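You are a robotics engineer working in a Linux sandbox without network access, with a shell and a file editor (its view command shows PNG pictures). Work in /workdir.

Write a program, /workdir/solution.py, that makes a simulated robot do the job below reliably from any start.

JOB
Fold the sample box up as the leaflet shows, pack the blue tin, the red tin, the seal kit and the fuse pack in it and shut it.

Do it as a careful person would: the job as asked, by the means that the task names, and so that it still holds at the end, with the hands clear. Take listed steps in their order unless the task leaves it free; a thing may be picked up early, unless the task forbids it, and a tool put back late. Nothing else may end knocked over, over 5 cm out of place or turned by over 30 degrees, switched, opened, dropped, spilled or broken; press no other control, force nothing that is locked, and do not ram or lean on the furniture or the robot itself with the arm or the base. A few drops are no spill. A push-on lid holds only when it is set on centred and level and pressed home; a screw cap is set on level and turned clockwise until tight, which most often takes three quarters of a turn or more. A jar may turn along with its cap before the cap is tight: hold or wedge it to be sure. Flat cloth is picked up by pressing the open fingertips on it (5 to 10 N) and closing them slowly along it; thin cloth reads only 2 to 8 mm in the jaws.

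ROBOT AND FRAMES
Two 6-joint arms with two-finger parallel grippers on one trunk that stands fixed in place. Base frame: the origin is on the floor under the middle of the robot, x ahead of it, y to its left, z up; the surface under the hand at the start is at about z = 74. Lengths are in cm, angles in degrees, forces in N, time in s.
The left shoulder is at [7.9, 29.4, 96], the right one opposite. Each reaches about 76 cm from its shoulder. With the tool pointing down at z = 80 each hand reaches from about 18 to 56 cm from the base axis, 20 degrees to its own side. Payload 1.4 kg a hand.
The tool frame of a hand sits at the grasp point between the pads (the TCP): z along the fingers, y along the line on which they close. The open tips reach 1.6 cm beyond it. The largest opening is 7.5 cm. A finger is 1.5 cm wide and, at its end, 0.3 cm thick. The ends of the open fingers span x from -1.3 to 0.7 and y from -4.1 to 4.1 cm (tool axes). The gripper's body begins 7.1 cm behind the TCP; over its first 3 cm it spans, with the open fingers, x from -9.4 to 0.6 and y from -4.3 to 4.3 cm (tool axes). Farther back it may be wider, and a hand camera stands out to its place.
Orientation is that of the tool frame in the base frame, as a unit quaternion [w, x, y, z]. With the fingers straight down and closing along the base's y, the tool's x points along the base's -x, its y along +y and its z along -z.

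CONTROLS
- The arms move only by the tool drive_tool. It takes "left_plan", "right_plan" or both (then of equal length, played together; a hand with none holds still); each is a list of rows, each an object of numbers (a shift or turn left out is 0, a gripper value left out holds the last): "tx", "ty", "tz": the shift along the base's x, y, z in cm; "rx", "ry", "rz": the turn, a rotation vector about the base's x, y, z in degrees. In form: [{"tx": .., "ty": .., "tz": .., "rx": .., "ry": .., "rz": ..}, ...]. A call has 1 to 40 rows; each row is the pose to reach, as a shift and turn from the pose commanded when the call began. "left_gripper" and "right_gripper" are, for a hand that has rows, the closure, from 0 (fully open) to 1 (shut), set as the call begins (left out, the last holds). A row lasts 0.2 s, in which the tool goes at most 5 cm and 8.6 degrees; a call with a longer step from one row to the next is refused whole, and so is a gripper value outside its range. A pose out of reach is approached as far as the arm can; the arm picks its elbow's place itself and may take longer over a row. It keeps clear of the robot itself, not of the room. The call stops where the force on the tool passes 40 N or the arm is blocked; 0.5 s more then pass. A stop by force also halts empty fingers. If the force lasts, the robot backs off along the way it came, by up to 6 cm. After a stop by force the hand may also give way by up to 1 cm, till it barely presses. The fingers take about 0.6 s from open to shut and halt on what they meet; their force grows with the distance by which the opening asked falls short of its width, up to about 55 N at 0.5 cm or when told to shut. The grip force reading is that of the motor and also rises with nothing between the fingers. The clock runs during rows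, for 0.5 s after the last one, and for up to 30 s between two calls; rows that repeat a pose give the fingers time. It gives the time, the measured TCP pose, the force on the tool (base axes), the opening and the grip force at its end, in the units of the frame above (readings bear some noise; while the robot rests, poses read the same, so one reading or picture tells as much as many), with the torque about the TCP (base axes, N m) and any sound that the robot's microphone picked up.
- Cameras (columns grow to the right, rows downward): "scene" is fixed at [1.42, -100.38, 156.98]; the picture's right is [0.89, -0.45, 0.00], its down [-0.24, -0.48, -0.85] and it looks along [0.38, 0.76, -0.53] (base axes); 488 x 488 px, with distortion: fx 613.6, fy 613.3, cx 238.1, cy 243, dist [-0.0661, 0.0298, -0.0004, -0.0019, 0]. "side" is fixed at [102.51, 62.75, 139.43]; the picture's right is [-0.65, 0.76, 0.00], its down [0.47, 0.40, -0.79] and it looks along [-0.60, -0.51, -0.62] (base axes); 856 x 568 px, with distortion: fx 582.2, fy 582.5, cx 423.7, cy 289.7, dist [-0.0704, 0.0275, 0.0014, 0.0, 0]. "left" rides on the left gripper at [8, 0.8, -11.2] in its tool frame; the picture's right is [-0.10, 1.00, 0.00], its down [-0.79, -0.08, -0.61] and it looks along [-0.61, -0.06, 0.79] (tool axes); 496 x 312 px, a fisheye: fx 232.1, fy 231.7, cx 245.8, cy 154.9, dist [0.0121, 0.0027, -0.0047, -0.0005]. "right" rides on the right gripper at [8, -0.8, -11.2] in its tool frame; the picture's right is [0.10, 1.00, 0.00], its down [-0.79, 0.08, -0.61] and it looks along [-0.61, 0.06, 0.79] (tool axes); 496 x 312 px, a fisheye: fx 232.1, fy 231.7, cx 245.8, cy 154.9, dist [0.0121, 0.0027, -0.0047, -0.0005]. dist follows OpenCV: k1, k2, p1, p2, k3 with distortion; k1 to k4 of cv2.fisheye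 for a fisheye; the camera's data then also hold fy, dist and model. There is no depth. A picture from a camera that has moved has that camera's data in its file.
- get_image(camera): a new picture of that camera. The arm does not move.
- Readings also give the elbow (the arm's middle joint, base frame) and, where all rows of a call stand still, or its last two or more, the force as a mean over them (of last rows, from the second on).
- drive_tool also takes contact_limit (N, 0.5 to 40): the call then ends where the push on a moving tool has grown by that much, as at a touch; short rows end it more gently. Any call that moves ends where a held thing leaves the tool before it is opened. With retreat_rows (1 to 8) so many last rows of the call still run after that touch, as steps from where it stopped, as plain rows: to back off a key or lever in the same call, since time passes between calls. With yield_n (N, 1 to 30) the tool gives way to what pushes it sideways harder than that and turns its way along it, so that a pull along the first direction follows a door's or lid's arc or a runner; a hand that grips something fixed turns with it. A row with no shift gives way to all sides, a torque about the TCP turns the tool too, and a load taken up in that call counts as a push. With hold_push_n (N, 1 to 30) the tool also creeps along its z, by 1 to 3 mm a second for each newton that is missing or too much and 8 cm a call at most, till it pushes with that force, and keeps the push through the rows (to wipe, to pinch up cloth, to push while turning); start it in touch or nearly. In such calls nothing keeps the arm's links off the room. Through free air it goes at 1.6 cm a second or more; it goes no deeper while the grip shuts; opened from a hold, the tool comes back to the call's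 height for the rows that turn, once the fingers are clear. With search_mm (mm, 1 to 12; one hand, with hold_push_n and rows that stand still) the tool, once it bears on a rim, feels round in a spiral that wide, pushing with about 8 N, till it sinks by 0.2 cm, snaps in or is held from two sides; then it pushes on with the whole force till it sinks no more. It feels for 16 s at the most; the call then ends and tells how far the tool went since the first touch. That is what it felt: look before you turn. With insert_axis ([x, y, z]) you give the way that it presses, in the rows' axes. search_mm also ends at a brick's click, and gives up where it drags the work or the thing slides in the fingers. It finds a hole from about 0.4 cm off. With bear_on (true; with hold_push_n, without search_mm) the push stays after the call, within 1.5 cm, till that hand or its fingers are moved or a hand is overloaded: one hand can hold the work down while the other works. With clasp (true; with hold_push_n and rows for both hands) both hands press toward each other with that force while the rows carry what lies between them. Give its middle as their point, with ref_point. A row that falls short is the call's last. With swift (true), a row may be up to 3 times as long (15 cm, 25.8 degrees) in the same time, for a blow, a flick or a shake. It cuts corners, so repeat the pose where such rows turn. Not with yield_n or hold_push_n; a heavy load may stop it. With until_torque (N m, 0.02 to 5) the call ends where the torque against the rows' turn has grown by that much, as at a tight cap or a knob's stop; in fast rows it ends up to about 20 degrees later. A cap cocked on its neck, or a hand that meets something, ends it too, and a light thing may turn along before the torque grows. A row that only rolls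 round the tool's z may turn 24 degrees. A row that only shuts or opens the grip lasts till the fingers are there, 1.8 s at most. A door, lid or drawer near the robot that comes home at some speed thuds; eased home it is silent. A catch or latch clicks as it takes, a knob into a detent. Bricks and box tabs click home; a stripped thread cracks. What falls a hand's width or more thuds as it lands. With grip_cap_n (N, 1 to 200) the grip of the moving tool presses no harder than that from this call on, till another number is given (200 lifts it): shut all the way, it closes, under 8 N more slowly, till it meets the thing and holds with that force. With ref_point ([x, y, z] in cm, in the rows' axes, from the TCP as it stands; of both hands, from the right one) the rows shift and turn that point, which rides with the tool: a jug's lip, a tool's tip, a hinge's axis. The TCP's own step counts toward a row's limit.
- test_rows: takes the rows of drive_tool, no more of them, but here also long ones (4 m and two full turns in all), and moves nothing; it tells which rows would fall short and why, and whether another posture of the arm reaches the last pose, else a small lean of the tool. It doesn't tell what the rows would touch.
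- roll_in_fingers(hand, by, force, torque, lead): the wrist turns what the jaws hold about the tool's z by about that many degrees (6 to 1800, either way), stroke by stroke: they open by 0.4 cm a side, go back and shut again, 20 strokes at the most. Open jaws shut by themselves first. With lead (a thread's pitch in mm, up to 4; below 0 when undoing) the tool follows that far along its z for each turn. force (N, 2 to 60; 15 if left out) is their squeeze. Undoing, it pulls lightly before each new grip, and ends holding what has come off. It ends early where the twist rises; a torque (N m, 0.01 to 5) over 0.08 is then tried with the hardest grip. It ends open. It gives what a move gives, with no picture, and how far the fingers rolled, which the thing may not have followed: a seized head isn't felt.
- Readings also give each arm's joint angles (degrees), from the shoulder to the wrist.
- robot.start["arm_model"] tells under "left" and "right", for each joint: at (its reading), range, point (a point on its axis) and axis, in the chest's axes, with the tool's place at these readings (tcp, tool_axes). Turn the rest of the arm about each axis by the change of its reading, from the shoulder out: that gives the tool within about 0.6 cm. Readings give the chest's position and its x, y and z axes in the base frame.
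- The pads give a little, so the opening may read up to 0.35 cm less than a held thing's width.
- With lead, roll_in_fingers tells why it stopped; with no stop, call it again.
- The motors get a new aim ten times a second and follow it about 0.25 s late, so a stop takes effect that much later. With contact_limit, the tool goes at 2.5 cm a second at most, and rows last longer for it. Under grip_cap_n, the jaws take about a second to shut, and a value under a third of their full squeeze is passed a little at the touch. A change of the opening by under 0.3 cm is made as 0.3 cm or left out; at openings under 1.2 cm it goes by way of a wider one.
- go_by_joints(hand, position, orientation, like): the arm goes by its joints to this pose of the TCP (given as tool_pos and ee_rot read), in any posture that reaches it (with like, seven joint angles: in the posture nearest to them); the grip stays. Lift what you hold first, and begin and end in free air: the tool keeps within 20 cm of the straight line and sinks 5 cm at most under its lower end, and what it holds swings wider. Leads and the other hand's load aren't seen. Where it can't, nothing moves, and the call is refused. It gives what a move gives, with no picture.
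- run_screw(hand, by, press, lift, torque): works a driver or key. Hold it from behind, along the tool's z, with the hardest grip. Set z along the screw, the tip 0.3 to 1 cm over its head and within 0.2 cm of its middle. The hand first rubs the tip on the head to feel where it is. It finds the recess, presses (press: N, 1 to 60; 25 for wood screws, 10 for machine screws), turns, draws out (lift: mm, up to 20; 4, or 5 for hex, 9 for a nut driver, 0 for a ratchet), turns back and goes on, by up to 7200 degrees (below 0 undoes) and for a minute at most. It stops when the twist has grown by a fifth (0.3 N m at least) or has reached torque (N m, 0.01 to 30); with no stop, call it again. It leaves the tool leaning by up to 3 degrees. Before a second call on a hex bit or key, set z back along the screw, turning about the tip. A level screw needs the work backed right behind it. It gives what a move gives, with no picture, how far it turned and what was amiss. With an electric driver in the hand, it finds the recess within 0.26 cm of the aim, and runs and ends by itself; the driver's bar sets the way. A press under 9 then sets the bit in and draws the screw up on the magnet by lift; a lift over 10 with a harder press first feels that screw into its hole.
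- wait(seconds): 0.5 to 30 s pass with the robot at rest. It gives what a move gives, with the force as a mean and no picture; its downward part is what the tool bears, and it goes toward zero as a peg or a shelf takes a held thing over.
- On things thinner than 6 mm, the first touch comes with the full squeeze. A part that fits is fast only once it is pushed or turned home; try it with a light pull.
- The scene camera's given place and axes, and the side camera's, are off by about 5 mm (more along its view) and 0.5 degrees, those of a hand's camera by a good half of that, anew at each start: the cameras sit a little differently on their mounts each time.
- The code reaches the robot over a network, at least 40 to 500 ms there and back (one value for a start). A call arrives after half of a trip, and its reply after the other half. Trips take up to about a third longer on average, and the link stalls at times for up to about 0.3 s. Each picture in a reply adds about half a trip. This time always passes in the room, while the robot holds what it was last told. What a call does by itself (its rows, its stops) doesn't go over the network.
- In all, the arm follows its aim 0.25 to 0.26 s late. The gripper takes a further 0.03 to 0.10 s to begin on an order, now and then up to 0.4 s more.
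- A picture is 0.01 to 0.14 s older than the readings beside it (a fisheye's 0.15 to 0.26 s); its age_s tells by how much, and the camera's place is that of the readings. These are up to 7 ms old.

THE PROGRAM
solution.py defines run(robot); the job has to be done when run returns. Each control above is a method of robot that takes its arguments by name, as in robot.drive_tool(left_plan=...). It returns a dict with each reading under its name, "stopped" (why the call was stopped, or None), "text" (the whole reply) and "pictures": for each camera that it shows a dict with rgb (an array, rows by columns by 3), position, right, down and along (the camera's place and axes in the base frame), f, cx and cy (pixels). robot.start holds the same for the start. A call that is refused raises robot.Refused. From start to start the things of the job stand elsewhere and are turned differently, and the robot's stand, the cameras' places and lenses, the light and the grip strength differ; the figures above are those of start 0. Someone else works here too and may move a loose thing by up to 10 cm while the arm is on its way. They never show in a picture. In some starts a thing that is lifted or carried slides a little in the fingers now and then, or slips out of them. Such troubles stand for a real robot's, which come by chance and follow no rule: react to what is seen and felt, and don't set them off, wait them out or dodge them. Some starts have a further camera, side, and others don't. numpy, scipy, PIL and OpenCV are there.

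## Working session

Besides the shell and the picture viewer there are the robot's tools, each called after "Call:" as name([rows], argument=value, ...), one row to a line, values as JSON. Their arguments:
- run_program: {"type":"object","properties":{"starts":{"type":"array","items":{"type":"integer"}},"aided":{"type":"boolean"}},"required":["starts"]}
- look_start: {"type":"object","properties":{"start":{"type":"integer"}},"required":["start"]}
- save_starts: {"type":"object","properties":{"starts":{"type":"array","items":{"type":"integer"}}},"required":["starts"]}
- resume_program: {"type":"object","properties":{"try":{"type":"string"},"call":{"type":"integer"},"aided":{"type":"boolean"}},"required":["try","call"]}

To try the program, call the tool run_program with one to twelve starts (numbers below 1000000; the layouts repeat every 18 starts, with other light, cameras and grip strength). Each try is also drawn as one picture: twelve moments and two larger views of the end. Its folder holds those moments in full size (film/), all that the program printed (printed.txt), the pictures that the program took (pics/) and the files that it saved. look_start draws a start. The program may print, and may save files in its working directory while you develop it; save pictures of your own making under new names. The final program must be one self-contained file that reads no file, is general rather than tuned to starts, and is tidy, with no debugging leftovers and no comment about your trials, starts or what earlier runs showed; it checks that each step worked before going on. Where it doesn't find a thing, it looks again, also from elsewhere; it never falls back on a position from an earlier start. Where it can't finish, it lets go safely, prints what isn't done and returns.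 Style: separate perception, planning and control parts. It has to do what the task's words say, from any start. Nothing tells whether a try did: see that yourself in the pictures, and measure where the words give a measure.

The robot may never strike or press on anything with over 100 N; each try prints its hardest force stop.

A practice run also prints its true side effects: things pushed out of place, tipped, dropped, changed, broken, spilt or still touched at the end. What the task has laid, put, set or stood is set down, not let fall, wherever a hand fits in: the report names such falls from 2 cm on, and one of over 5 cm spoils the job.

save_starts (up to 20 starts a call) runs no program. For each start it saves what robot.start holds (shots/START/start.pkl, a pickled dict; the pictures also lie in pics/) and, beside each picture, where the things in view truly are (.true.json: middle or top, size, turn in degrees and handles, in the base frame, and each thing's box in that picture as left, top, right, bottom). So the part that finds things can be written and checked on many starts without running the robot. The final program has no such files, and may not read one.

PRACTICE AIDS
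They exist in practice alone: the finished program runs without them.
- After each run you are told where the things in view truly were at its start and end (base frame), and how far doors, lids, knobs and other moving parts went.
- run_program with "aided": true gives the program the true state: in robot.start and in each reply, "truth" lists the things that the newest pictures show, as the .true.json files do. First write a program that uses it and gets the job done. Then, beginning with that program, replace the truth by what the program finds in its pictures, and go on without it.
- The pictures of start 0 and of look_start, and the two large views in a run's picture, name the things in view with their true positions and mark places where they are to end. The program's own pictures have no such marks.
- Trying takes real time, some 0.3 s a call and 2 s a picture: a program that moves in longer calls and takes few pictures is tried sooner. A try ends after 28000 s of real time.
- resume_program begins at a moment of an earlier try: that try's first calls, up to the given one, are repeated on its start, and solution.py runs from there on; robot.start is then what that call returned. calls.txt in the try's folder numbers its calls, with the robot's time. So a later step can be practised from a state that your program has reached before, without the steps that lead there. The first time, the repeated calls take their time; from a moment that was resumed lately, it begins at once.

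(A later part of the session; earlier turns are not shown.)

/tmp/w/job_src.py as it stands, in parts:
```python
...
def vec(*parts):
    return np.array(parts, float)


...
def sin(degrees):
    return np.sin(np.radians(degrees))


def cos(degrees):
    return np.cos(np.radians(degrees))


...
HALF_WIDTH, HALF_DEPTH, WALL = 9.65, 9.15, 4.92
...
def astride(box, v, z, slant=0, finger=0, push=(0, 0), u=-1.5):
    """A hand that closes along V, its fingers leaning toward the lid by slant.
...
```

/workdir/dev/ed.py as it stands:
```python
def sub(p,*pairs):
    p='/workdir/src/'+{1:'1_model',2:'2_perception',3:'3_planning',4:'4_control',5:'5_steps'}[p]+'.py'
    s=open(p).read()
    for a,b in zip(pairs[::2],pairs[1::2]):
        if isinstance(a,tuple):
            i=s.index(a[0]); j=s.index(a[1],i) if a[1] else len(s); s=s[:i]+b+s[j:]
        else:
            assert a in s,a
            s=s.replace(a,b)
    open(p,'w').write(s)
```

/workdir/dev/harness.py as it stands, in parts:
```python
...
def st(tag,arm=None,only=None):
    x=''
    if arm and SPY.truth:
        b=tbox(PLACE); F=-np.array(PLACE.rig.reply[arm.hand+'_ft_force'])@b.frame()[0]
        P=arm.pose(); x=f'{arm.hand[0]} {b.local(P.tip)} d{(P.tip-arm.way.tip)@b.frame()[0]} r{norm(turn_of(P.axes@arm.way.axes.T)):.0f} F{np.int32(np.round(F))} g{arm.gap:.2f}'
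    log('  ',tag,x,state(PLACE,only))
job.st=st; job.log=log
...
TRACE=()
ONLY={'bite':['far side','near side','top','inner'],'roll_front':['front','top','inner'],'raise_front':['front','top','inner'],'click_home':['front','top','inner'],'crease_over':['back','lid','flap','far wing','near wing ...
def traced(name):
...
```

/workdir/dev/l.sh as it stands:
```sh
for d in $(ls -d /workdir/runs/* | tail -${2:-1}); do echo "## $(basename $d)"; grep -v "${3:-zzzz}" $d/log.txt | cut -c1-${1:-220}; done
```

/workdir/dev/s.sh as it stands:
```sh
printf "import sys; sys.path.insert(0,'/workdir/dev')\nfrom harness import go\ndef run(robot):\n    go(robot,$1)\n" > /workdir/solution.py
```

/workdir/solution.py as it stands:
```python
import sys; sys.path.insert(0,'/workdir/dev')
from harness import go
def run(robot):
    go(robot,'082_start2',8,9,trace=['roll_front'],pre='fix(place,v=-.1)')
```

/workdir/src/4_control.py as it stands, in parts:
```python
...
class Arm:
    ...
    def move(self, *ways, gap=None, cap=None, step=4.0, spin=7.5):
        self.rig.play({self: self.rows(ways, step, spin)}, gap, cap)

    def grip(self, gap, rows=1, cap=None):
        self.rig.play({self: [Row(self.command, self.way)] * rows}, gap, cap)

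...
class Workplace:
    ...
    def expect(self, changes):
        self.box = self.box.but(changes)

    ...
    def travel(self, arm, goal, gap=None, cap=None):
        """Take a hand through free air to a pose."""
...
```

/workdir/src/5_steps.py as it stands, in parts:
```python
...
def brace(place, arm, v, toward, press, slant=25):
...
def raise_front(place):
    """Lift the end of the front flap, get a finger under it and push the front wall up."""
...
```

Call:
resume_program(try="082_start2", call=328, aided=true)

```text
start 2: the program ran to its end; ended at 567 s after 23 calls; force stops 0; side effects: sample box is still touched; sample box inner is still touched; picture: runs/087_start2/film.png
truly, at the start (base frame, cm): sample box middle [44.0, -8.6, 74.1], turned -5.0 degrees; blue tin middle [42.9, -35.8, 74.9], turned 127.0 degrees; sample box inside top [44.0, -8.4, 74.3], turned -5.0 degrees; red tin middle [52.6, -48.8, 74.9], turned -90.0 degrees; seal kit middle [70.3, 23.3, 74.9], turned 12.0 degrees; fuse pack middle [45.9, 37.9, 74.9], turned 54.0 degrees; sample box left front ear middle [31.0, -19.3, 74.1], turned to -0.0 degrees (shut 90.0, open 0.0); sample box front wall middle [43.0, -20.2, 74.1], turned to -0.0 degrees (shut 90.0, open 0.0); sample box wall top middle [42.8, -22.9, 74.1], turned to -0.0 degrees (shut 90.0, open 0.0); sample box inner wall middle [42.6, -25.7, 74.1], turned to 0.0 degrees (shut 90.0, open 0.0); sample box left side middle [31.9, -7.6, 74.1], turned to 0.0 degrees (shut 90.0, open 0.0); sample box right front ear middle [55.1, -21.3, 74.1], turned to -0.0 degrees (shut 90.0, open 0.0); sample box left back ear middle [32.9, 4.0, 74.1], turned to 0.0 degrees (shut 90.0, open 0.0); sample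 box right side middle [56.1, -9.6, 74.1], turned to 0.0 degrees (shut 90.0, open 0.0); sample box back wall middle [45.0, 3.0, 74.1], turned to -0.0 degrees (shut 90.0, open 0.0); sample box lid flap middle [46.8, 24.7, 74.1], turned to 0.0 degrees (shut 90.0, open 0.0)
truly, at the end (base frame, cm): sample box middle [35.3, -3.5, 74.1], turned -5.0 degrees; blue tin middle [42.9, -35.8, 74.9], turned 127.0 degrees; sample box inside top [35.3, -3.3, 74.3], turned -5.0 degrees; red tin middle [52.6, -48.8, 74.9], turned -90.0 degrees; seal kit middle [70.3, 23.3, 74.9], turned 12.0 degrees; fuse pack middle [48.1, 38.7, 74.9], turned 54.0 degrees; sample box front wall middle [34.3, -13.9, 76.2], turned to 57.8 degrees (shut 90.0, open 0.0); sample box wall top middle [34.2, -15.3, 78.6], turned to 10.7 degrees (shut 90.0, open 0.0); sample box inner wall middle [34.2, -15.4, 81.3], turned to 21.5 degrees (shut 90.0, open 0.0); sample box left front ear middle [27.6, -11.8, 76.8], turned to 86.8 degrees (shut 90.0, open 0.0); sample box back wall middle [36.4, 8.1, 74.1], turned to 0.0 degrees (shut 90.0, open 0.0); sample box left back ear middle [29.1, 6.3, 76.7], turned to 83.7 degrees (shut 90.0, open 0.0); sample box right front ear middle [41.4, -13.2, 76.9], turned to 84.0 degrees (shut 90.0, open 0.0); sample box right back ear middle [43.3, 5.0, 76.9], turned to 83.6 degrees (shut 90.0, open 0.0); sample box left side middle [25.5, -2.5, 76.6], turned to 86.7 degrees (shut 90.0, open 0.0); sample box right side middle [45.2, -4.4, 76.6], turned to 84.0 degrees (shut 90.0, open 0.0)
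truly, parts that move: sample box left front ear turns from 90 (shut) to 0 (open) degrees: -0 at the start, -0 to 90.1 on the way, 86.8 at the end; sample box front wall turns from 90 (shut) to 0 (open) degrees: -0 at the start, -0 to 90.5 on the way, 57.8 at the end; sample box wall top turns from 90 (shut) to 0 (open) degrees: -0 at the start, -0 to 11.2 on the way, 10.7 at the end; sample box inner wall turns from 90 (shut) to 0 (open) degrees: 0 at the start, 0 to 22.9 on the way, 21.5 at the end; sample box left side turns from 90 (shut) to 0 (open) degrees: 0 at the start, 0 to 87.1 on the way, 86.7 at the end; sample box right front ear turns from 90 (shut) to 0 (open) degrees: -0 at the start, -0 to 90.3 on the way, 84 at the end; sample box left back ear turns from 90 (shut) to 0 (open) degrees: 0 at the start, 0 to 83.7 on the way, 83.7 at the end; sample box right side turns from 90 (shut) to 0 (open) degrees: 0 at the start, 0 to 85.6 on the way, 84 at the end
FAIL roll the front wall over
```

```bash
cd /workdir; sh dev/l.sh 170 2 | sed -E 's/\([-0-9.,]+\) front/front/' | cut -c1-120
```

```text
## 086_start6
 315 L1654 r [-1.9 -12.4 5.7] d[-0.1 0.5 0.1] r2 F[1 3 3] g4.49 front 84 top 5 inner 9
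 316 L1656 r [-1.9 -11.8 5.8] d[-0 0.6 0.2] r2 F[4 4 0] g4.49 front 88 top 5 inner 9
 317 L1656 r [-2 -11.1 5.9] d[-0.1 0.9 0.2] r3 F[2 5 0] g4.47 front 91 top 12 inner 13
 318 L1656 r [-2 -10.8 5.9] d[-0.2 0.8 0.2] r3 F[3 8 -3] g4.45 front 92 top 17 inner 17
 319 L1656 r [-2.1 -10.3 5.8] d[-0.2 1 0.2] r3 F[3 8 -6] g4.47 front 93 top 28 inner 18
 320 L1656 r [-2 -9.9 5.4] d[-0.1 1.1 0 ] r3 F[4 6 -8] g4.49 front 94 top 47 inner 18
 321 L1656 r [-1.9 -9.8 5.1] d[-0 0.9 -0 ] r3 F[-2 6 -10] g4.49 front 94 top 60 inner 18
 322 L1656 r [-1.8 -9.8 5.2] d[0 0.8 0.4] r2 F[2 2 -13] g4.51 front 94 top 61 inner 17
 323 L1658 r [-1.8 -9.9 5.2] d[0 0.8 0.5] r2 F[1 0 -18] g4.51 front 94 top 62 inner 17
 324 L1659 r [-1.8 -9.8 5.2] d[0 0.8 0.5] r2 F[0 2 -16] g4.51 front 93 top 64 inner 17
 325 L1661 r [-2 -9.7 5.2] d[-0.1 -0.1 0.6] r1 F[3 8 -9] g4.47 front 93 top 64 inner 16
 326 L1661 r [-1.9 -9.7 5.2] d[-0.1 -0.7 1.5] r0 F[3 8 -16] g4.45 front 94 top 65 inner 16
 327 L1661 r [-1.8 -9.6 5.2] d[0 -0.6 2.8] r1 F[3 9 -23] g4.14 front 93 top 66 inner 15
 328 L1661 r [-1.9 -9.3 5.2] d[-0 -0.4 4.1] r2 F[2 7 -29] g3.59 front 93 top 67 inner 15
 329 L1662 r [-1.8 -8.3 5.2] d[0.1 1.5 4.1] r5 F[-1 0 -25] g1.11 front 93 top 70 inner 13
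 330 L1663 r [-1.7 -8.3 5.2] d[0.1 1.5 4.1] r5 F[1 1 -24] g0.00 front 92 top 74 inner 10
 331 L1664 r [-1.7 -8.3 5.2] d[0.1 1.5 4.1] r5 F[1 2 -24] g0.00 front 92 top 74 inner 10
FAIL 8 roll the front wall over n 331 Trouble('the inner wall does not lie against the front wall') front 92 top 74 inne
['roll_front:1667']
## 087_start2
 330 L1654 r [-2 -11.1 5.8] d[0 0.7 0.1] r2 F[1 2 4] g4.51 front 53 top 5 inner 15
 331 L1656 r [-2 -10.9 5.9] d[-0 0.6 0.3] r2 F[0 3 0] g4.51 front 56 top 5 inner 15
 332 L1656 r [-2 -9.4 6.6] d[-0 1.7 0.9] r4 F[2 3 -1] g4.51 front 72 top 5 inner 15
 333 L1656 r [-2.1 -8.4 6.8] d[-0.1 2.4 1.1] r6 F[4 3 -4] g4.51 front 84 top 5 inner 15
 334 L1656 r [-2 -7.7 6.7] d[-0.1 2.7 1.1] r6 F[7 4 -5] g4.51 front 90 top 5 inner 15
 335 L1656 r [-2 -7.6 6.5] d[-0 2.4 1.2] r6 F[5 3 -12] g4.49 front 90 top 5 inner 15
 336 L1656 r [-2.1 -9.8 3.4] d[-0.1 0 -1.7] r1 F[-1 1 0] g4.51 front 59 top 5 inner 15
 337 L1656 r [-2.2 -11 2.7] d[-0.3 -1.4 -2.1] r4 F[-2 -2 1] g4.51 front 54 top 5 inner 15
 338 L1658 r [-2.5 -11.7 2.1] d[-0.6 -2 -2.6] r6 F[-1 0 -1] g4.51 front 51 top 5 inner 15
 339 L1659 r [-2.5 -11.7 2.1] d[-0.6 -2 -2.6] r6 F[0 0 -1] g4.51 front 51 top 5 inner 15
 340 L1661 r [-2.3 -8.6 3.4] d[-0.3 0.1 -1.2] r0 F[1 1 2] g4.51 front 72 top 5 inner 15
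 341 L1661 r [-2.1 -8.8 2.6] d[-0.2 -0.7 -1.1] r2 F[6 4 -2] g4.51 front 70 top 5 inner 15
 342 L1661 r [-2.1 -9.5 2.1] d[-0.2 -1.5 -0.4] r3 F[-1 0 -5] g4.21 front 66 top 9 inner 20
 TEXT 343 562.4 ['stopped in row 3 (right hand): the held thing left the tool; the commanded pose is now the measured on
 344 L1661 r [-2.2 -10.6 1.5] d[-0.3 -2.7 0.4] r6 F[2 8 -14] g3.52 front 58 top 11 inner 23
 345 L1662 r [-2.2 -10.9 1.5] d[-0.2 -2.1 0.4] r6 F[-2 0 -6] g3.40 front 58 top 11 inner 22
 346 L1663 r [-2.2 -10.9 1.5] d[-0.2 -2.1 0.4] r6 F[0 3 -8] g3.40 front 58 top 11 inner 22
 347 L1664 r [-2.2 -10.9 1.5] d[-0.2 -2.2 0.4] r5 F[0 3 -8] g3.38 front 58 top 11 inner 22
FAIL 8 roll the front wall over n 347 Trouble('the inner wall does not lie against the front wall') front 58 top 11 inne
['roll_front:1667']
```

```bash
cd /workdir && cat > /tmp/e.py <<'EOF'
import sys; sys.path.insert(0,'/workdir/dev')
from ed import sub
sub(3,"(10, -5), 3, 3.9)","(10, -5), 3, 4.5)","(15, 15), 3, 3.9)","(15, 15), 3, 4.5)")
sub(5,"(84, 84, 81, 78)[min(folds, 3)]","(86, 86, 84, 82, 79)[min(folds, 4)]",
("def roll_front(place","    place.expect({'front': 90, 'top': 75"),
'''def roll_front(place):
    """Sweep the top and the inner wall over the ears and squeeze the inner wall against the front wall.

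    The crease that breaks first takes most of the bend, so a first sweep close to the wall breaks that of the top.
    """
    arm = place.front

    def lead(v, z, slant, push=(0, 0), gap=4.8):
        return astride(place.box, v, z, slant, gap / 2, push)

    def sweep(radius, angles, force):
        for a in angles:
            arm.move(lead(radius * sin(a) - 0.45 * cos(a) - HALF_DEPTH, WALL + 0.15 + radius * cos(a), 28 - 0.2 * a,
                          vec(cos(a), -sin(a)) * force * min(1, 0.2 + a / 65) + (1.5, 0)), step=0.5)

    if place.box['front'] < 30:
        raise_front(place)
    brace(place, place.back, 4.5, -V, 20, 33)
    place.travel(arm, lead(-18, 8, 35), 4.8)
    arm.move(lead(-13, 6, 35), lead(-10, 6.7, 28, (3, 0)), step=1.5)
    sweep(1.6, (0, 15, 30, 45, 60, 75), 14)
    arm.move(lead(-8.8, 7, 20), lead(-8.5, 8.6, 24), step=0.7)
    sweep(3.8, (20, 40, 60, 80, 95), 9)
    arm.move(lead(-5.3, 3.8, 8, (0, -10)), lead(-5.4, 2.6, 4, (0, -9)), step=0.6, spin=4)
    arm.move(lead(-5.7, 1.1, 0, (0, -7), 4.4), gap=4.4, step=0.6, spin=4)
    arm.move(lead(-8.4, 1.1, 0, (0, -3), 1), gap=0, cap=30, step=0.5, spin=3)
    arm.grip(0)
    arm.grip(0, cap=60)
''')
EOF
python3 /tmp/e.py; sh dev/s.sh "'075_start6',8,9,trace=['roll_front','sweep'],pre='fix(place,v=.85)'"; sed -i "s/ONLY={/ONLY={'sweep':['front','top','inner','far front ear','near front ear','far side'],/; s/'roll_front':\['front','top','inner'\]/'roll_front':['front','top','inner','far front ear','near front ear','far side']/" dev/harness.py; sed -i "s/x+' '+/x+/; s/log('  ',tag,x,state(PLACE,only))/log('  ',tag,x,state(PLACE,only).split(') ',1)[-1] if only and arm else state(PLACE,only))/" dev/harness.py
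```

```text
(no output)
```

Call:
resume_program(try="075_start6", call=313, aided=true)

```text
start 6: the program ran to its end; ended at 626 s after 24 calls; force stops 0; side effects: sample box is still touched; sample box roll is still touched; sample box inner is still touched; picture: runs/088_start6/film.png
truly, at the start (base frame, cm): sample box middle [39.1, -6.4, 74.1], turned 10.0 degrees; blue tin middle [49.8, -34.0, 74.9], turned -15.0 degrees; sample box inside top [39.0, -6.2, 74.3], turned 10.0 degrees; red tin middle [41.3, -41.3, 74.9], turned -170.0 degrees; seal kit middle [56.4, 25.5, 74.9], turned 14.0 degrees; fuse pack middle [43.1, 35.6, 74.9], turned 116.0 degrees; sample box inner wall middle [41.9, -23.3, 74.1], turned to 0.0 degrees (shut 90.0, open 0.0); sample box back wall middle [37.1, 5.1, 74.1], turned to -0.0 degrees (shut 90.0, open 0.0); sample box lid middle [35.3, 16.0, 74.1], turned to 0.0 degrees (shut 90.0, open 0.0); sample box wall top middle [41.4, -20.6, 74.1], turned to -0.0 degrees (shut 90.0, open 0.0); sample box left lid wing middle [24.3, 14.5, 74.1], turned to 0.0 degrees (shut 90.0, open 0.0); sample box front wall middle [41.0, -17.9, 74.1], turned to -0.0 degrees (shut 90.0, open 0.0); sample box left back ear middle [25.2, 3.0, 74.1], turned to 0.0 degrees (shut 90.0, open 0.0); sample box left front ear middle [29.1, -20.0, 74.1], turned to -0.0 degrees (shut 90.0, open 0.0); sample box right lid wing middle [46.2, 18.2, 74.1], turned to 0.0 degrees (shut 90.0, open 0.0); sample box lid flap middle [33.5, 26.5, 74.1], turned to 0.0 degrees (shut 90.0, open 0.0)
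truly, at the end (base frame, cm): sample box middle [35.8, -3.1, 74.1], turned -4.0 degrees; blue tin middle [49.8, -34.0, 74.9], turned -15.0 degrees; sample box inside top [35.8, -2.9, 74.3], turned -4.0 degrees; red tin middle [41.3, -41.3, 74.9], turned -170.0 degrees; seal kit middle [49.8, 46.3, 74.9], turned 40.0 degrees; fuse pack middle [35.7, 42.0, 74.9], turned 129.0 degrees; sample box wall top middle [35.1, -12.7, 79.0], turned to 95.6 degrees (shut 90.0, open 0.0); sample box inner wall middle [35.3, -10.0, 78.9], turned to 7.0 degrees (shut 90.0, open 0.0); sample box front wall middle [35.1, -12.7, 76.6], turned to 80.4 degrees (shut 90.0, open 0.0); sample box back wall middle [36.6, 8.5, 74.1], turned to 0.0 degrees (shut 90.0, open 0.0); sample box left back ear middle [29.5, 6.4, 76.6], turned to 84.4 degrees (shut 90.0, open 0.0); sample box left front ear middle [28.4, -11.5, 76.6], turned to 89.1 degrees (shut 90.0, open 0.0); sample box right back ear middle [43.3, 5.5, 76.6], turned to 84.1 degrees (shut 90.0, open 0.0); sample box right front ear middle [41.9, -12.4, 76.6], turned to 89.1 degrees (shut 90.0, open 0.0); sample box left side middle [26.1, -2.4, 76.6], turned to 90.0 degrees (shut 90.0, open 0.0); sample box right side middle [45.4, -3.8, 76.6], turned to 90.0 degrees (shut 90.0, open 0.0)
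truly, parts that move: sample box inner wall turns from 90 (shut) to 0 (open) degrees: 0 at the start, 0 to 21.1 on the way, 7 at the end; sample box back wall turns from 90 (shut) to 0 (open) degrees: -0 at the start, -0 to -0 on the way, 0 at the end; sample box lid turns from 90 (shut) to 0 (open) degrees: 0 at the start, 0 to 0 on the way, 0 at the end; sample box wall top turns from 90 (shut) to 0 (open) degrees: -0 at the start, -0 to 95.6 on the way, 95.6 at the end; sample box left lid wing turns from 90 (shut) to 0 (open) degrees: 0 at the start, 0 to 0 on the way, 0 at the end; sample box front wall turns from 90 (shut) to 0 (open) degrees: -0 at the start, -0 to 92 on the way, 80.4 at the end; sample box left back ear turns from 90 (shut) to 0 (open) degrees: 0 at the start, 0 to 84.4 on the way, 84.4 at the end; sample box left front ear turns from 90 (shut) to 0 (open) degrees: -0 at the start, -0 to 117.7 on the way, 89.1 at the end
FAIL roll the front wall over
```

```bash
cd /workdir && sh dev/s.sh "'082_start2',8,9,trace=['roll_front','sweep'],pre='fix(place,v=-.1)'"
```

```text
(no output)
```

Call:
resume_program(try="082_start2", call=328, aided=true)

```text
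start 2: the program ran to its end; ended at 569 s after 24 calls; force stops 0; side effects: sample box is still touched; sample box inner is still touched; picture: runs/089_start2/film.png
truly, at the start (base frame, cm): sample box middle [44.0, -8.6, 74.1], turned -5.0 degrees; blue tin middle [42.9, -35.8, 74.9], turned 127.0 degrees; sample box inside top [44.0, -8.4, 74.3], turned -5.0 degrees; red tin middle [52.6, -48.8, 74.9], turned -90.0 degrees; seal kit middle [70.3, 23.3, 74.9], turned 12.0 degrees; fuse pack middle [45.9, 37.9, 74.9], turned 54.0 degrees; sample box left front ear middle [31.0, -19.3, 74.1], turned to -0.0 degrees (shut 90.0, open 0.0); sample box front wall middle [43.0, -20.2, 74.1], turned to -0.0 degrees (shut 90.0, open 0.0); sample box wall top middle [42.8, -22.9, 74.1], turned to -0.0 degrees (shut 90.0, open 0.0); sample box inner wall middle [42.6, -25.7, 74.1], turned to 0.0 degrees (shut 90.0, open 0.0); sample box left side middle [31.9, -7.6, 74.1], turned to 0.0 degrees (shut 90.0, open 0.0); sample box right front ear middle [55.1, -21.3, 74.1], turned to -0.0 degrees (shut 90.0, open 0.0); sample box left back ear middle [32.9, 4.0, 74.1], turned to 0.0 degrees (shut 90.0, open 0.0); sample box right side middle [56.1, -9.6, 74.1], turned to 0.0 degrees (shut 90.0, open 0.0); sample box back wall middle [45.0, 3.0, 74.1], turned to -0.0 degrees (shut 90.0, open 0.0); sample box lid flap middle [46.8, 24.7, 74.1], turned to 0.0 degrees (shut 90.0, open 0.0)
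truly, at the end (base frame, cm): sample box middle [35.3, -3.5, 74.1], turned -5.0 degrees; blue tin middle [42.9, -35.8, 74.9], turned 127.0 degrees; sample box inside top [35.3, -3.3, 74.3], turned -5.0 degrees; red tin middle [52.6, -48.8, 74.9], turned -90.0 degrees; seal kit middle [70.3, 23.3, 74.9], turned 12.0 degrees; fuse pack middle [48.1, 38.7, 74.9], turned 54.0 degrees; sample box inner wall middle [34.6, -10.9, 76.9], turned to 55.0 degrees (shut 90.0, open 0.0); sample box front wall middle [34.4, -12.7, 76.6], turned to 88.6 degrees (shut 90.0, open 0.0); sample box wall top middle [34.5, -12.4, 79.0], turned to 97.2 degrees (shut 90.0, open 0.0); sample box back wall middle [36.4, 8.1, 74.1], turned to 0.0 degrees (shut 90.0, open 0.0); sample box left front ear middle [27.8, -11.7, 76.6], turned to 89.5 degrees (shut 90.0, open 0.0); sample box left back ear middle [29.3, 6.2, 76.6], turned to 83.7 degrees (shut 90.0, open 0.0); sample box right back ear middle [43.0, 5.0, 76.6], turned to 83.6 degrees (shut 90.0, open 0.0); sample box left side middle [25.7, -2.6, 76.6], turned to 90.3 degrees (shut 90.0, open 0.0); sample box right side middle [44.9, -4.4, 76.6], turned to 90.3 degrees (shut 90.0, open 0.0); sample box lid middle [37.4, 19.1, 74.1], turned to -0.0 degrees (shut 90.0, open 0.0)
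truly, parts that move: sample box left front ear turns from 90 (shut) to 0 (open) degrees: -0 at the start, -0 to 119.3 on the way, 89.5 at the end; sample box front wall turns from 90 (shut) to 0 (open) degrees: -0 at the start, -0 to 91.7 on the way, 88.6 at the end; sample box wall top turns from 90 (shut) to 0 (open) degrees: -0 at the start, -0 to 97.2 on the way, 97.2 at the end; sample box inner wall turns from 90 (shut) to 0 (open) degrees: 0 at the start, 0 to 55 on the way, 55 at the end; sample box left side turns from 90 (shut) to 0 (open) degrees: 0 at the start, 0 to 90.3 on the way, 90.3 at the end; sample box right front ear turns from 90 (shut) to 0 (open) degrees: -0 at the start, -0 to 106.2 on the way, 89.5 at the end; sample box left back ear turns from 90 (shut) to 0 (open) degrees: 0 at the start, 0 to 83.7 on the way, 83.7 at the end; sample box right side turns from 90 (shut) to 0 (open) degrees: 0 at the start, 0 to 90.3 on the way, 90.3 at the end
FAIL roll the front wall over
```

```bash
cd /workdir; sh dev/l.sh 125 2
```

```text
## 088_start6
 316 L1662 r [-1.9 -12.5 5.7] d[-0.1 0.5 0.1] r2 F[3 3 2] g4.68 front 84 top 5 inner 9 ffe 89 nfe 89 fs 84
 317 L1655 r [-1.9 -11.8 5.8] d[-0 0.8 0.3] r2 F[1 2 2] g4.68 front 89 top 5 inner 9 ffe 90 nfe 90 fs 84
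 318 L1655 r [-1.8 -11.1 5.9] d[0 1.1 0.3] r4 F[1 5 0] g4.66 front 91 top 13 inner 14 ffe 91 nfe 91 fs 84
 319 L1655 r [-1.9 -10.7 5.9] d[-0 1.1 0.4] r3 F[2 7 -4] g4.66 front 92 top 18 inner 18 ffe 104 nfe 111 fs 84
 320 L1655 r [-1.9 -10.2 5.7] d[-0 1.2 0.3] r3 F[2 7 -7] g4.68 front 92 top 35 inner 19 ffe 108 nfe 118 fs 84
 321 L1655 r [-1.8 -9.8 5.1] d[0 1.3 -0.1] r3 F[1 6 -7] g4.68 front 92 top 59 inner 19 ffe 109 nfe 115 fs 84
 322 L1655 r [-1.8 -9.9 5 ] d[0.1 1 0.1] r3 F[-2 3 -10] g4.70 front 92 top 65 inner 19 ffe 108 nfe 112 fs 84
 323 L1664 r [-1.8 -11.7 7.4] d[0 -0.1 -0.2] r1 F[-3 0 0] g4.70 front 74 top 37 inner 10 ffe 87 nfe 87 fs 84
 324 L1655 r [-1.8 -10 8.1] d[0.1 1.3 0.4] r3 F[0 1 4] g4.68 front 80 top 37 inner 10 ffe 88 nfe 88 fs 84
 325 L1655 r [-1.8 -8.3 7.4] d[0.1 1.9 0.3] r4 F[0 3 0] g4.70 front 88 top 44 inner 12 ffe 90 nfe 89 fs 84
 326 L1655 r [-1.7 -7.5 6.2] d[0.1 1.7 -0.1] r4 F[5 3 -3] g4.70 front 88 top 57 inner 16 ffe 92 nfe 92 fs 84
 327 L1655 r [-1.6 -7.3 5.9] d[0.2 1.4 0.7] r3 F[3 1 -11] g4.68 front 90 top 59 inner 17 ffe 95 nfe 94 fs 85
 328 L1655 r [-1.5 -7.4 5.7] d[0.3 1.1 1.4] r4 F[2 2 -15] g4.68 front 89 top 64 inner 17 ffe 94 nfe 93 fs 85
 329 L1666 r [-1.6 -8 5.3] d[0.3 0.6 2.8] r2 F[4 4 -22] g4.68 front 79 top 76 inner 21 ffe 88 nfe 88 fs 86
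 330 L1667 r [-1.6 -8.6 4.8] d[0.3 0.1 3.7] r1 F[2 1 -29] g4.41 front 73 top 89 inner 20 ffe 89 nfe 89 fs 90
 331 L1668 r [-1.5 -9.4 4.9] d[0.4 0.3 3.8] r1 F[0 -1 -25] g2.39 front 76 top 92 inner 16 ffe 89 nfe 89 fs 90
 332 L1669 r [-1.5 -9.7 4.9] d[0.3 -0 3.8] r0 F[3 3 -25] g0.00 front 80 top 96 inner 7 ffe 89 nfe 89 fs 90
 333 L1670 r [-1.6 -9.7 4.9] d[0.3 0 3.8] r1 F[2 3 -25] g0.00 front 80 top 96 inner 7 ffe 89 nfe 89 fs 90
FAIL 8 roll the front wall over n 333 Trouble('the inner wall does not lie against the front wall') (35.8,-3.1,-4) front 80 t
['roll_front:1673']
## 089_start2
 331 L1662 r [-1.9 -11.5 5.6] d[0.1 0.5 0 ] r2 F[3 3 2] g4.69 front 90 top 6 inner 15 ffe 90 nfe 90 fs 85
 332 L1655 r [-2 -11.2 5.7] d[0 0.4 0.2] r1 F[1 4 1] g4.67 front 90 top 10 inner 18 ffe 90 nfe 90 fs 85
 333 L1655 r [-2 -10.9 5.7] d[-0.1 0.4 0.1] r1 F[1 8 0] g4.67 front 91 top 16 inner 24 ffe 96 nfe 99 fs 84
 334 L1655 r [-2.1 -10.5 5.6] d[-0.1 0.3 0.1] r1 F[2 9 -3] g4.65 front 92 top 23 inner 27 ffe 106 nfe 118 fs 84
 335 L1655 r [-2.1 -10.1 5.3] d[-0.1 0.4 -0.1] r1 F[1 10 -8] g4.65 front 92 top 43 inner 27 ffe 106 nfe 119 fs 84
 336 L1655 r [-2 -9.4 4.9] d[-0 0.8 -0.3] r2 F[2 5 -6] g4.69 front 92 top 61 inner 27 ffe 106 nfe 118 fs 84
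 337 L1655 r [-1.9 -9.5 4.9] d[0.1 0.5 -0.1] r1 F[1 5 -11] g4.69 front 92 top 63 inner 28 ffe 106 nfe 115 fs 85
 338 L1664 r [-2 -10.7 7.3] d[-0.1 -0.1 -0.3] r1 F[4 1 0] g4.69 front 77 top 38 inner 17 ffe 88 nfe 88 fs 85
 339 L1655 r [-1.8 -8.9 8.1] d[0.2 1.5 0.5] r3 F[5 4 -2] g4.69 front 66 top 33 inner 15 ffe 86 nfe 87 fs 85
 340 L1655 r [-1.7 -7.2 7.8] d[0.2 2 0.7] r5 F[3 3 -3] g4.69 front 76 top 44 inner 18 ffe 88 nfe 88 fs 85
 341 L1655 r [-1.7 -6.3 6.9] d[0.2 2 0.6] r4 F[0 0 -5] g4.69 front 79 top 62 inner 24 ffe 88 nfe 88 fs 85
 342 L1655 r [-1.6 -6.1 6 ] d[0.3 1.6 0.8] r4 F[2 1 -10] g4.67 front 78 top 78 inner 27 ffe 88 nfe 88 fs 87
 343 L1655 r [-1.5 -6 5.7] d[0.4 1.5 1.3] r3 F[2 -1 -13] g4.67 front 78 top 81 inner 27 ffe 89 nfe 89 fs 88
 344 L1666 r [-1.5 -5.9 5.2] d[0.5 1.7 2.8] r4 F[2 0 -23] g4.67 front 78 top 84 inner 29 ffe 89 nfe 89 fs 90
 345 L1667 r [-1.5 -6.1 4.9] d[0.4 1.7 3.8] r4 F[2 0 -27] g4.32 front 79 top 83 inner 31 ffe 89 nfe 89 fs 90
 346 L1668 r [-1.5 -7 4.7] d[0.5 1.8 3.6] r4 F[1 -3 -26] g2.23 front 80 top 82 inner 33 ffe 91 nfe 91 fs 90
 347 L1669 r [-1.4 -7 1.9] d[0.5 1.8 0.8] r4 F[0 -1 -6] g0.00 front 89 top 97 inner 55 ffe 90 nfe 90 fs 90
 348 L1670 r [-1.4 -7 1.9] d[0.5 1.8 0.8] r4 F[0 -2 -7] g0.00 front 89 top 97 inner 55 ffe 90 nfe 90 fs 90
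FAIL 8 roll the front wall over n 348 Trouble('the inner wall does not lie against the front wall') (35.3,-3.5,-5) front 89 t
['roll_front:1673']
```

```bash
cd /workdir && cat > /tmp/e.py <<'EOF'
import sys; sys.path.insert(0,'/workdir/dev')
from ed import sub
sub(5,("    def lead(v, z, slant, push=(0, 0), gap=4.8)","    arm.grip(0)\n"),
'''    def lead(v, z, push=(0, 0), slant=25, gap=7.2):
        return astride(place.box, v, z, slant, gap / 2, push)

    def sweep(radius, angles, force):
        for a in angles:
            arm.move(lead(radius * sin(a) - 0.45 * cos(a) - HALF_DEPTH, WALL + 0.15 + radius * cos(a),
                          vec(cos(a), -sin(a)) * force * min(1, 0.2 + a / 65) + (1.5, 0)), step=0.5)

    if place.box['front'] < 30:
        raise_front(place)
    brace(place, place.back, 4.5, -V, 20, 33)
    place.travel(arm, lead(-18, 8), 7.3)
    arm.move(lead(-13, 6), lead(-10, 6.7, (3, 0)), step=1.5)
    sweep(1.6, (0, 15, 30, 45, 60, 75), 14)
    arm.move(lead(-8.8, 7), lead(-8.5, 8.2), step=0.7)
    sweep(3.5, (20, 40, 60, 80, 95), 9)
    for v, z, push, slant, gap in ((-5.5, 3.8, (0, -10), 14, 5.6), (-5.5, 2.6, (0, -9), 6, 4.8), (-5.7, 1.1, (0, -7), 0, 4.3)):
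        arm.move(lead(v, z, push, slant, gap), gap=gap, step=0.6, spin=4)
    arm.move(lead(-8.4, 1.1, (0, -3), 0, 1), gap=0, cap=30, step=0.5, spin=3)
''')
EOF
python3 /tmp/e.py; sh dev/s.sh "'075_start6',8,9,trace=['roll_front','sweep'],pre='fix(place,v=.85)'"
```

```text
(no output)
```

Call:
resume_program(try="075_start6", call=313, aided=true)

```text
start 6: the program ran to its end; ended at 651 s after 32 calls; force stops 0; side effects: none; picture: runs/090_start6/film.png
truly, at the start (base frame, cm): sample box middle [39.1, -6.4, 74.1], turned 10.0 degrees; blue tin middle [49.8, -34.0, 74.9], turned -15.0 degrees; sample box inside top [39.0, -6.2, 74.3], turned 10.0 degrees; red tin middle [41.3, -41.3, 74.9], turned -170.0 degrees; seal kit middle [56.4, 25.5, 74.9], turned 14.0 degrees; fuse pack middle [43.1, 35.6, 74.9], turned 116.0 degrees; sample box inner wall middle [41.9, -23.3, 74.1], turned to 0.0 degrees (shut 90.0, open 0.0); sample box back wall middle [37.1, 5.1, 74.1], turned to -0.0 degrees (shut 90.0, open 0.0); sample box lid middle [35.3, 16.0, 74.1], turned to 0.0 degrees (shut 90.0, open 0.0); sample box wall top middle [41.4, -20.6, 74.1], turned to -0.0 degrees (shut 90.0, open 0.0); sample box left lid wing middle [24.3, 14.5, 74.1], turned to 0.0 degrees (shut 90.0, open 0.0); sample box front wall middle [41.0, -17.9, 74.1], turned to -0.0 degrees (shut 90.0, open 0.0); sample box left back ear middle [25.2, 3.0, 74.1], turned to 0.0 degrees (shut 90.0, open 0.0); sample box left front ear middle [29.1, -20.0, 74.1], turned to -0.0 degrees (shut 90.0, open 0.0); sample box right lid wing middle [46.2, 18.2, 74.1], turned to 0.0 degrees (shut 90.0, open 0.0); sample box lid flap middle [33.5, 26.5, 74.1], turned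 to 0.0 degrees (shut 90.0, open 0.0)
truly, at the end (base frame, cm): sample box middle [35.8, -3.3, 74.2], turned -4.0 degrees; blue tin middle [49.8, -34.0, 74.9], turned -15.0 degrees; sample box inside top [35.8, -3.2, 74.3], turned -4.0 degrees; red tin middle [41.3, -41.3, 74.9], turned -170.0 degrees; seal kit middle [49.8, 46.3, 74.9], turned 40.0 degrees; fuse pack middle [35.7, 42.0, 74.9], turned 129.0 degrees; sample box wall top middle [35.2, -12.2, 79.1], turned to 79.8 degrees (shut 90.0, open 0.0); sample box inner wall middle [35.2, -11.8, 76.8], turned to 99.3 degrees (shut 90.0, open 0.0); sample box front wall middle [35.2, -12.5, 76.6], turned to 89.5 degrees (shut 90.0, open 0.0); sample box left front ear middle [28.5, -11.7, 76.6], turned to 89.6 degrees (shut 90.0, open 0.0); sample box right front ear middle [41.9, -12.6, 76.6], turned to 89.6 degrees (shut 90.0, open 0.0); sample box left back ear middle [29.5, 6.2, 76.6], turned to 84.3 degrees (shut 90.0, open 0.0); sample box right back ear middle [43.3, 5.3, 76.6], turned to 84.1 degrees (shut 90.0, open 0.0); sample box back wall middle [36.6, 8.3, 74.2], turned to 0.0 degrees (shut 90.0, open 0.0); sample box left side middle [26.2, -2.7, 76.6], turned to 89.9 degrees (shut 90.0, open 0.0); sample box right side middle [45.4, -4.0, 76.6], turned to 89.7 degrees (shut 90.0, open 0.0)
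truly, parts that move: sample box inner wall turns from 90 (shut) to 0 (open) degrees: 0 at the start, 0 to 110.3 on the way, 99.3 at the end; sample box back wall turns from 90 (shut) to 0 (open) degrees: -0 at the start, -0 to -0 on the way, 0 at the end; sample box lid turns from 90 (shut) to 0 (open) degrees: 0 at the start, 0 to 0 on the way, 0 at the end; sample box wall top turns from 90 (shut) to 0 (open) degrees: -0 at the start, -0 to 96.5 on the way, 79.8 at the end; sample box left lid wing turns from 90 (shut) to 0 (open) degrees: 0 at the start, 0 to 0 on the way, 0 at the end; sample box front wall turns from 90 (shut) to 0 (open) degrees: -0 at the start, -0 to 91.7 on the way, 89.5 at the end; sample box left back ear turns from 90 (shut) to 0 (open) degrees: 0 at the start, 0 to 84.4 on the way, 84.3 at the end; sample box left front ear turns from 90 (shut) to 0 (open) degrees: -0 at the start, -0 to 113.1 on the way, 89.6 at the end
```

```bash
cd /workdir && sh dev/s.sh "'082_start2',8,9,trace=['roll_front','sweep'],pre='fix(place,v=-.1)'"
```

```text
(no output)
```

Call:
resume_program(try="082_start2", call=328, aided=true)

```text
start 2: the program ran to its end; ended at 570 s after 25 calls; force stops 0; side effects: sample box is still touched; sample box inner is still touched; picture: runs/091_start2/film.png
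truly, at the start (base frame, cm): sample box middle [44.0, -8.6, 74.1], turned -5.0 degrees; blue tin middle [42.9, -35.8, 74.9], turned 127.0 degrees; sample box inside top [44.0, -8.4, 74.3], turned -5.0 degrees; red tin middle [52.6, -48.8, 74.9], turned -90.0 degrees; seal kit middle [70.3, 23.3, 74.9], turned 12.0 degrees; fuse pack middle [45.9, 37.9, 74.9], turned 54.0 degrees; sample box left front ear middle [31.0, -19.3, 74.1], turned to -0.0 degrees (shut 90.0, open 0.0); sample box front wall middle [43.0, -20.2, 74.1], turned to -0.0 degrees (shut 90.0, open 0.0); sample box wall top middle [42.8, -22.9, 74.1], turned to -0.0 degrees (shut 90.0, open 0.0); sample box inner wall middle [42.6, -25.7, 74.1], turned to 0.0 degrees (shut 90.0, open 0.0); sample box left side middle [31.9, -7.6, 74.1], turned to 0.0 degrees (shut 90.0, open 0.0); sample box right front ear middle [55.1, -21.3, 74.1], turned to -0.0 degrees (shut 90.0, open 0.0); sample box left back ear middle [32.9, 4.0, 74.1], turned to 0.0 degrees (shut 90.0, open 0.0); sample box right side middle [56.1, -9.6, 74.1], turned to 0.0 degrees (shut 90.0, open 0.0); sample box back wall middle [45.0, 3.0, 74.1], turned to -0.0 degrees (shut 90.0, open 0.0); sample box lid flap middle [46.8, 24.7, 74.1], turned to 0.0 degrees (shut 90.0, open 0.0)
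truly, at the end (base frame, cm): sample box middle [35.3, -3.5, 74.1], turned -5.0 degrees; blue tin middle [42.9, -35.8, 74.9], turned 127.0 degrees; sample box inside top [35.3, -3.3, 74.3], turned -5.0 degrees; red tin middle [52.6, -48.8, 74.9], turned -90.0 degrees; seal kit middle [70.3, 23.3, 74.9], turned 12.0 degrees; fuse pack middle [48.1, 38.7, 74.9], turned 54.0 degrees; sample box front wall middle [34.3, -14.0, 76.2], turned to 56.3 degrees (shut 90.0, open 0.0); sample box wall top middle [34.2, -15.2, 78.6], turned to 48.4 degrees (shut 90.0, open 0.0); sample box inner wall middle [34.3, -13.7, 80.8], turned to 20.8 degrees (shut 90.0, open 0.0); sample box left front ear middle [27.6, -11.8, 76.8], turned to 86.8 degrees (shut 90.0, open 0.0); sample box back wall middle [36.4, 8.1, 74.1], turned to 0.0 degrees (shut 90.0, open 0.0); sample box left back ear middle [29.1, 6.3, 76.8], turned to 83.7 degrees (shut 90.0, open 0.0); sample box right back ear middle [43.3, 4.9, 76.9], turned to 83.6 degrees (shut 90.0, open 0.0); sample box right front ear middle [41.4, -13.2, 76.9], turned to 83.9 degrees (shut 90.0, open 0.0); sample box left side middle [25.5, -2.6, 76.6], turned to 86.3 degrees (shut 90.0, open 0.0); sample box right side middle [45.1, -4.4, 76.6], turned to 84.4 degrees (shut 90.0, open 0.0)
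truly, parts that move: sample box left front ear turns from 90 (shut) to 0 (open) degrees: -0 at the start, -0 to 117.1 on the way, 86.8 at the end; sample box front wall turns from 90 (shut) to 0 (open) degrees: -0 at the start, -0 to 91.6 on the way, 56.3 at the end; sample box wall top turns from 90 (shut) to 0 (open) degrees: -0 at the start, -0 to 61.1 on the way, 48.4 at the end; sample box inner wall turns from 90 (shut) to 0 (open) degrees: 0 at the start, 0 to 28.2 on the way, 20.8 at the end; sample box left side turns from 90 (shut) to 0 (open) degrees: 0 at the start, 0 to 87.1 on the way, 86.3 at the end; sample box right front ear turns from 90 (shut) to 0 (open) degrees: -0 at the start, -0 to 105 on the way, 83.9 at the end; sample box left back ear turns from 90 (shut) to 0 (open) degrees: 0 at the start, 0 to 83.7 on the way, 83.7 at the end; sample box right side turns from 90 (shut) to 0 (open) degrees: 0 at the start, 0 to 85.6 on the way, 84.4 at the end
FAIL roll the front wall over
```

```bash
cd /workdir; sh dev/l.sh 125 2 | sed -E 's/ffe ([0-9]+) nfe ([0-9]+) fs/e\1,\2 s/; s/ r[0-9]+ / /; s/front /f/; s/top /t/; s/inner /i/'
```

```text
## 090_start6
 316 L1662 r [-1.8 -13.8 5.3] d[0 0.3 0.1] F[5 3 0] g7.50 f84 t6 i9 e89,89 s 84
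 317 L1655 r [-1.8 -13 5.5] d[0.1 0.7 0.3] F[0 3 0] g7.50 f89 t6 i9 e90,90 s 84
 318 L1655 r [-1.9 -12.5 5.4] d[0 0.8 0.3] F[1 4 -1] g7.48 f91 t11 i13 e91,90 s 84
 319 L1655 r [-1.9 -12.1 5.3] d[-0 0.8 0.4] F[2 7 -4] g7.48 f91 t17 i17 e98,101 s 84
 320 L1655 r [-1.9 -11.5 5 ] d[-0 0.9 0.3] F[2 6 -7] g7.48 f92 t30 i19 e106,113 s 84
 321 L1655 r [-1.8 -11.1 4.4] d[0 0.9 0.1] F[2 4 -9] g7.50 f92 t50 i19 e105,112 s 84
 322 L1655 r [-1.8 -11 3.9] d[0.1 0.8 -0 ] F[3 4 -9] g7.50 f91 t65 i19 e98,97 s 85
 323 L1664 r [-2.1 -12.8 6.4] d[-0.2 -0.2 -0.3] F[0 0 2] g7.50 f76 t37 i10 e88,88 s 85
 324 L1655 r [-1.8 -11.2 7.1] d[0.1 1.2 0.3] F[6 1 -1] g7.50 f81 t37 i10 e88,88 s 85
 325 L1655 r [-1.8 -9.9 6.5] d[0.1 1.4 0.3] F[0 1 -2] g7.50 f86 t43 i12 e89,89 s 85
 326 L1655 r [-1.7 -9.2 5.3] d[0.1 1.2 0 ] F[-3 0 -3] g7.50 f86 t58 i16 e89,89 s 85
 327 L1655 r [-1.6 -9.2 4.1] d[0.3 0.6 -0.1] F[-2 -1 -3] g7.50 f83 t73 i22 e89,89 s 85
 328 L1655 r [-1.5 -9.3 3.1] d[0.3 0.4 -0.2] F[-1 -2 -6] g7.50 f83 t83 i25 e89,89 s 88
 329 L1667 r [-1.7 -9 2.8] d[0.2 0.1 -0.4] F[3 1 -8] g5.63 f85 t81 i46 e89,89 s 90
 330 L1667 r [-1.7 -8.8 1.7] d[0.1 -0.1 -0.7] F[0 1 -6] g4.85 f88 t96 i47 e90,90 s 90
 331 L1667 r [-1.6 -8.3 0.4] d[0.2 0.4 -0.7] F[2 0 -2] g4.28 f88 t96 i48 e90,90 s 90
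 332 L1668 r [-1.6 -8.7 0.4] d[0.3 0.9 -0.7] F[5 0 0] g2.46 f89 t93 i68 e90,90 s 90
 333 L1669 r [-1.6 -9 0.4] d[0.3 0.6 -0.7] F[5 0 0] g1.76 f89 t77 i92 e90,90 s 90
 334 L1670 r [-1.6 -9.4 0.4] d[0.2 0.3 -0.7] F[-1 -1 0] g0.86 f90 t70 i110 e90,90 s 90
== ck9 n334 t625 (42s cpu0) roll the fwall over (35.8,-3.2,-4) front 90 t70 i110 fs 90 ffe 90 fbe 84 ns 90 nfe 9
 TEXT 341 644.8 ['heard: click, click']
== ck10 n345 t651 (36s cpu0) lock the tabs (35.8,-3.3,-4) f90 t80 i99 fs 90 ffe 90 fbe 84 ns 90 nfe 90 nbe 84
## 091_start2
 331 L1662 r [-1.9 -12.7 5.3] d[0.1 0.4 0.1] F[6 3 -2] g7.50 f90 t6 i15 e90,90 s 85
 332 L1655 r [-1.9 -12.5 5.4] d[0.1 0.3 0.2] F[1 4 0] g7.47 f90 t10 i18 e90,90 s 85
 333 L1655 r [-2 -12.1 5.3] d[0 0.3 0.2] F[2 6 -4] g7.45 f91 t15 i23 e94,96 s 85
 334 L1655 r [-2 -11.6 5 ] d[-0 0.3 0.1] F[1 7 -1] g7.45 f92 t22 i28 e104,115 s 84
 335 L1655 r [-2 -11.1 4.6] d[0 0.3 -0.1] F[1 7 -6] g7.47 f92 t39 i28 e105,117 s 84
 336 L1655 r [-1.9 -10.9 4 ] d[0.1 0.2 -0.4] F[4 4 -10] g7.50 f92 t60 i28 e105,117 s 84
 337 L1655 r [-1.8 -10.9 3.9] d[0.1 -0.1 -0.1] F[-1 6 -12] g7.50 f92 t61 i28 e105,116 s 84
 338 L1664 r [-2.2 -11.8 6.3] d[-0.2 -0.2 -0.4] F[1 1 1] g7.50 f80 t37 i17 e88,88 s 84
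 339 L1655 r [-1.8 -10.2 7.1] d[0.2 1.3 0.3] F[-6 0 1] g7.50 f82 t37 i17 e88,89 s 84
 340 L1655 r [-1.5 -9.4 6.5] d[0.4 1 0.3] F[-3 4 -3] g7.50 f53 t31 i15 e84,87 s 84
 341 L1655 r [-1.7 -9.8 4.3] d[0.2 -0.3 -1 ] F[0 1 -2] g7.50 f40 t31 i15 e84,87 s 84
 342 L1655 r [-2.2 -9.9 2.7] d[-0.3 -1 -1.5] F[1 1 1] g7.50 f44 t31 i15 e84,87 s 84
 343 L1655 r [-2.6 -10.7 1.5] d[-0.7 -1.9 -1.8] F[1 0 -1] g7.50 f44 t30 i15 e84,87 s 84
 344 L1667 r [-2.6 -11.1 1.4] d[-0.7 -3 -1.7] F[4 7 -4] g7.38 f50 t33 i14 e84,87 s 84
 345 L1667 r [-2.8 -10.7 1.3] d[-0.9 -2.9 -1 ] F[5 8 -6] g7.41 f54 t40 i16 e84,87 s 84
 346 L1667 r [-2.8 -9.9 0.8] d[-0.9 -2.2 -0.3] F[2 4 -5] g7.45 f56 t51 i21 e84,87 s 84
 347 L1668 r [-2.6 -10 0.9] d[-0.7 -1.2 -0.2] F[-1 -1 -2] g7.45 f56 t48 i21 e84,87 s 84
 348 L1669 r [-2.7 -10 0.9] d[-0.7 -1.2 -0.2] F[-2 -1 -2] g7.45 f56 t48 i21 e84,87 s 84
 349 L1670 r [-2.7 -10 0.9] d[-0.7 -1.2 -0.2] F[-1 0 -2] g7.43 f56 t48 i21 e84,87 s 84
FAIL 8 roll the fwall over n 349 Trouble('the iwall does not lie against the front wall') (35.3,-3.5,-5) front 56 t
['roll_front:1673']
```

```bash
cd /workdir && cat > /tmp/e.py <<'EOF'
import sys; sys.path.insert(0,'/workdir/dev')
from ed import sub
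sub(5,("    def lead(v, z, push=(0, 0), slant=25","    for v, z, push, slant, gap in"),
'''    def lead(v, z, push=(0, 0), slant=25, gap=OPEN):
        return astride(place.box, v, z, slant, gap / 2, push)

    def sweep(radius, forces):
        for a, force in forces.items():
            arm.move(lead(radius * sin(a) - 0.45 * cos(a) - HALF_DEPTH, WALL + 0.15 + radius * cos(a),
                          vec(cos(a), -sin(a)) * force), step=0.5)

    if place.box['front'] < 30:
        raise_front(place)
    brace(place, place.back, 4.5, -V, 20, 33)
    place.travel(arm, lead(-18, 8), OPEN)
    arm.move(lead(-13, 6), lead(-10, 6.7, (3, 0)), step=1.5)
    sweep(1.6, {0: 4, 15: 7, 30: 10, 45: 14, 60: 15, 70: 15})
    arm.move(lead(-9, 6.9), lead(-9.6, 7.9), step=0.7)
    sweep(3.1, {25: 0, 50: 2, 75: 5, 95: 8})
''')
EOF
python3 /tmp/e.py; sh dev/s.sh "'082_start2',8,9,trace=['roll_front','sweep'],pre='fix(place,v=-.1)'"
cat > dev/l2.sh <<'EOF'
sh /workdir/dev/l.sh 135 ${1:-1} "$2" | sed -E 's/ffe (-?[0-9]+) nfe (-?[0-9]+) fs/e\1,\2 s/; s/ r[0-9]+ / /; s/front (-?[0-9])/f\1/; s/top (-?[0-9])/t\1/; s/inner (-?[0-9])/i\1/; s/ \([0-9]+s cpu[0-9]+\)//; s/stopped in row [0-9]+ //; s/; the commanded.*//'
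EOF
```

```text
(no output)
```

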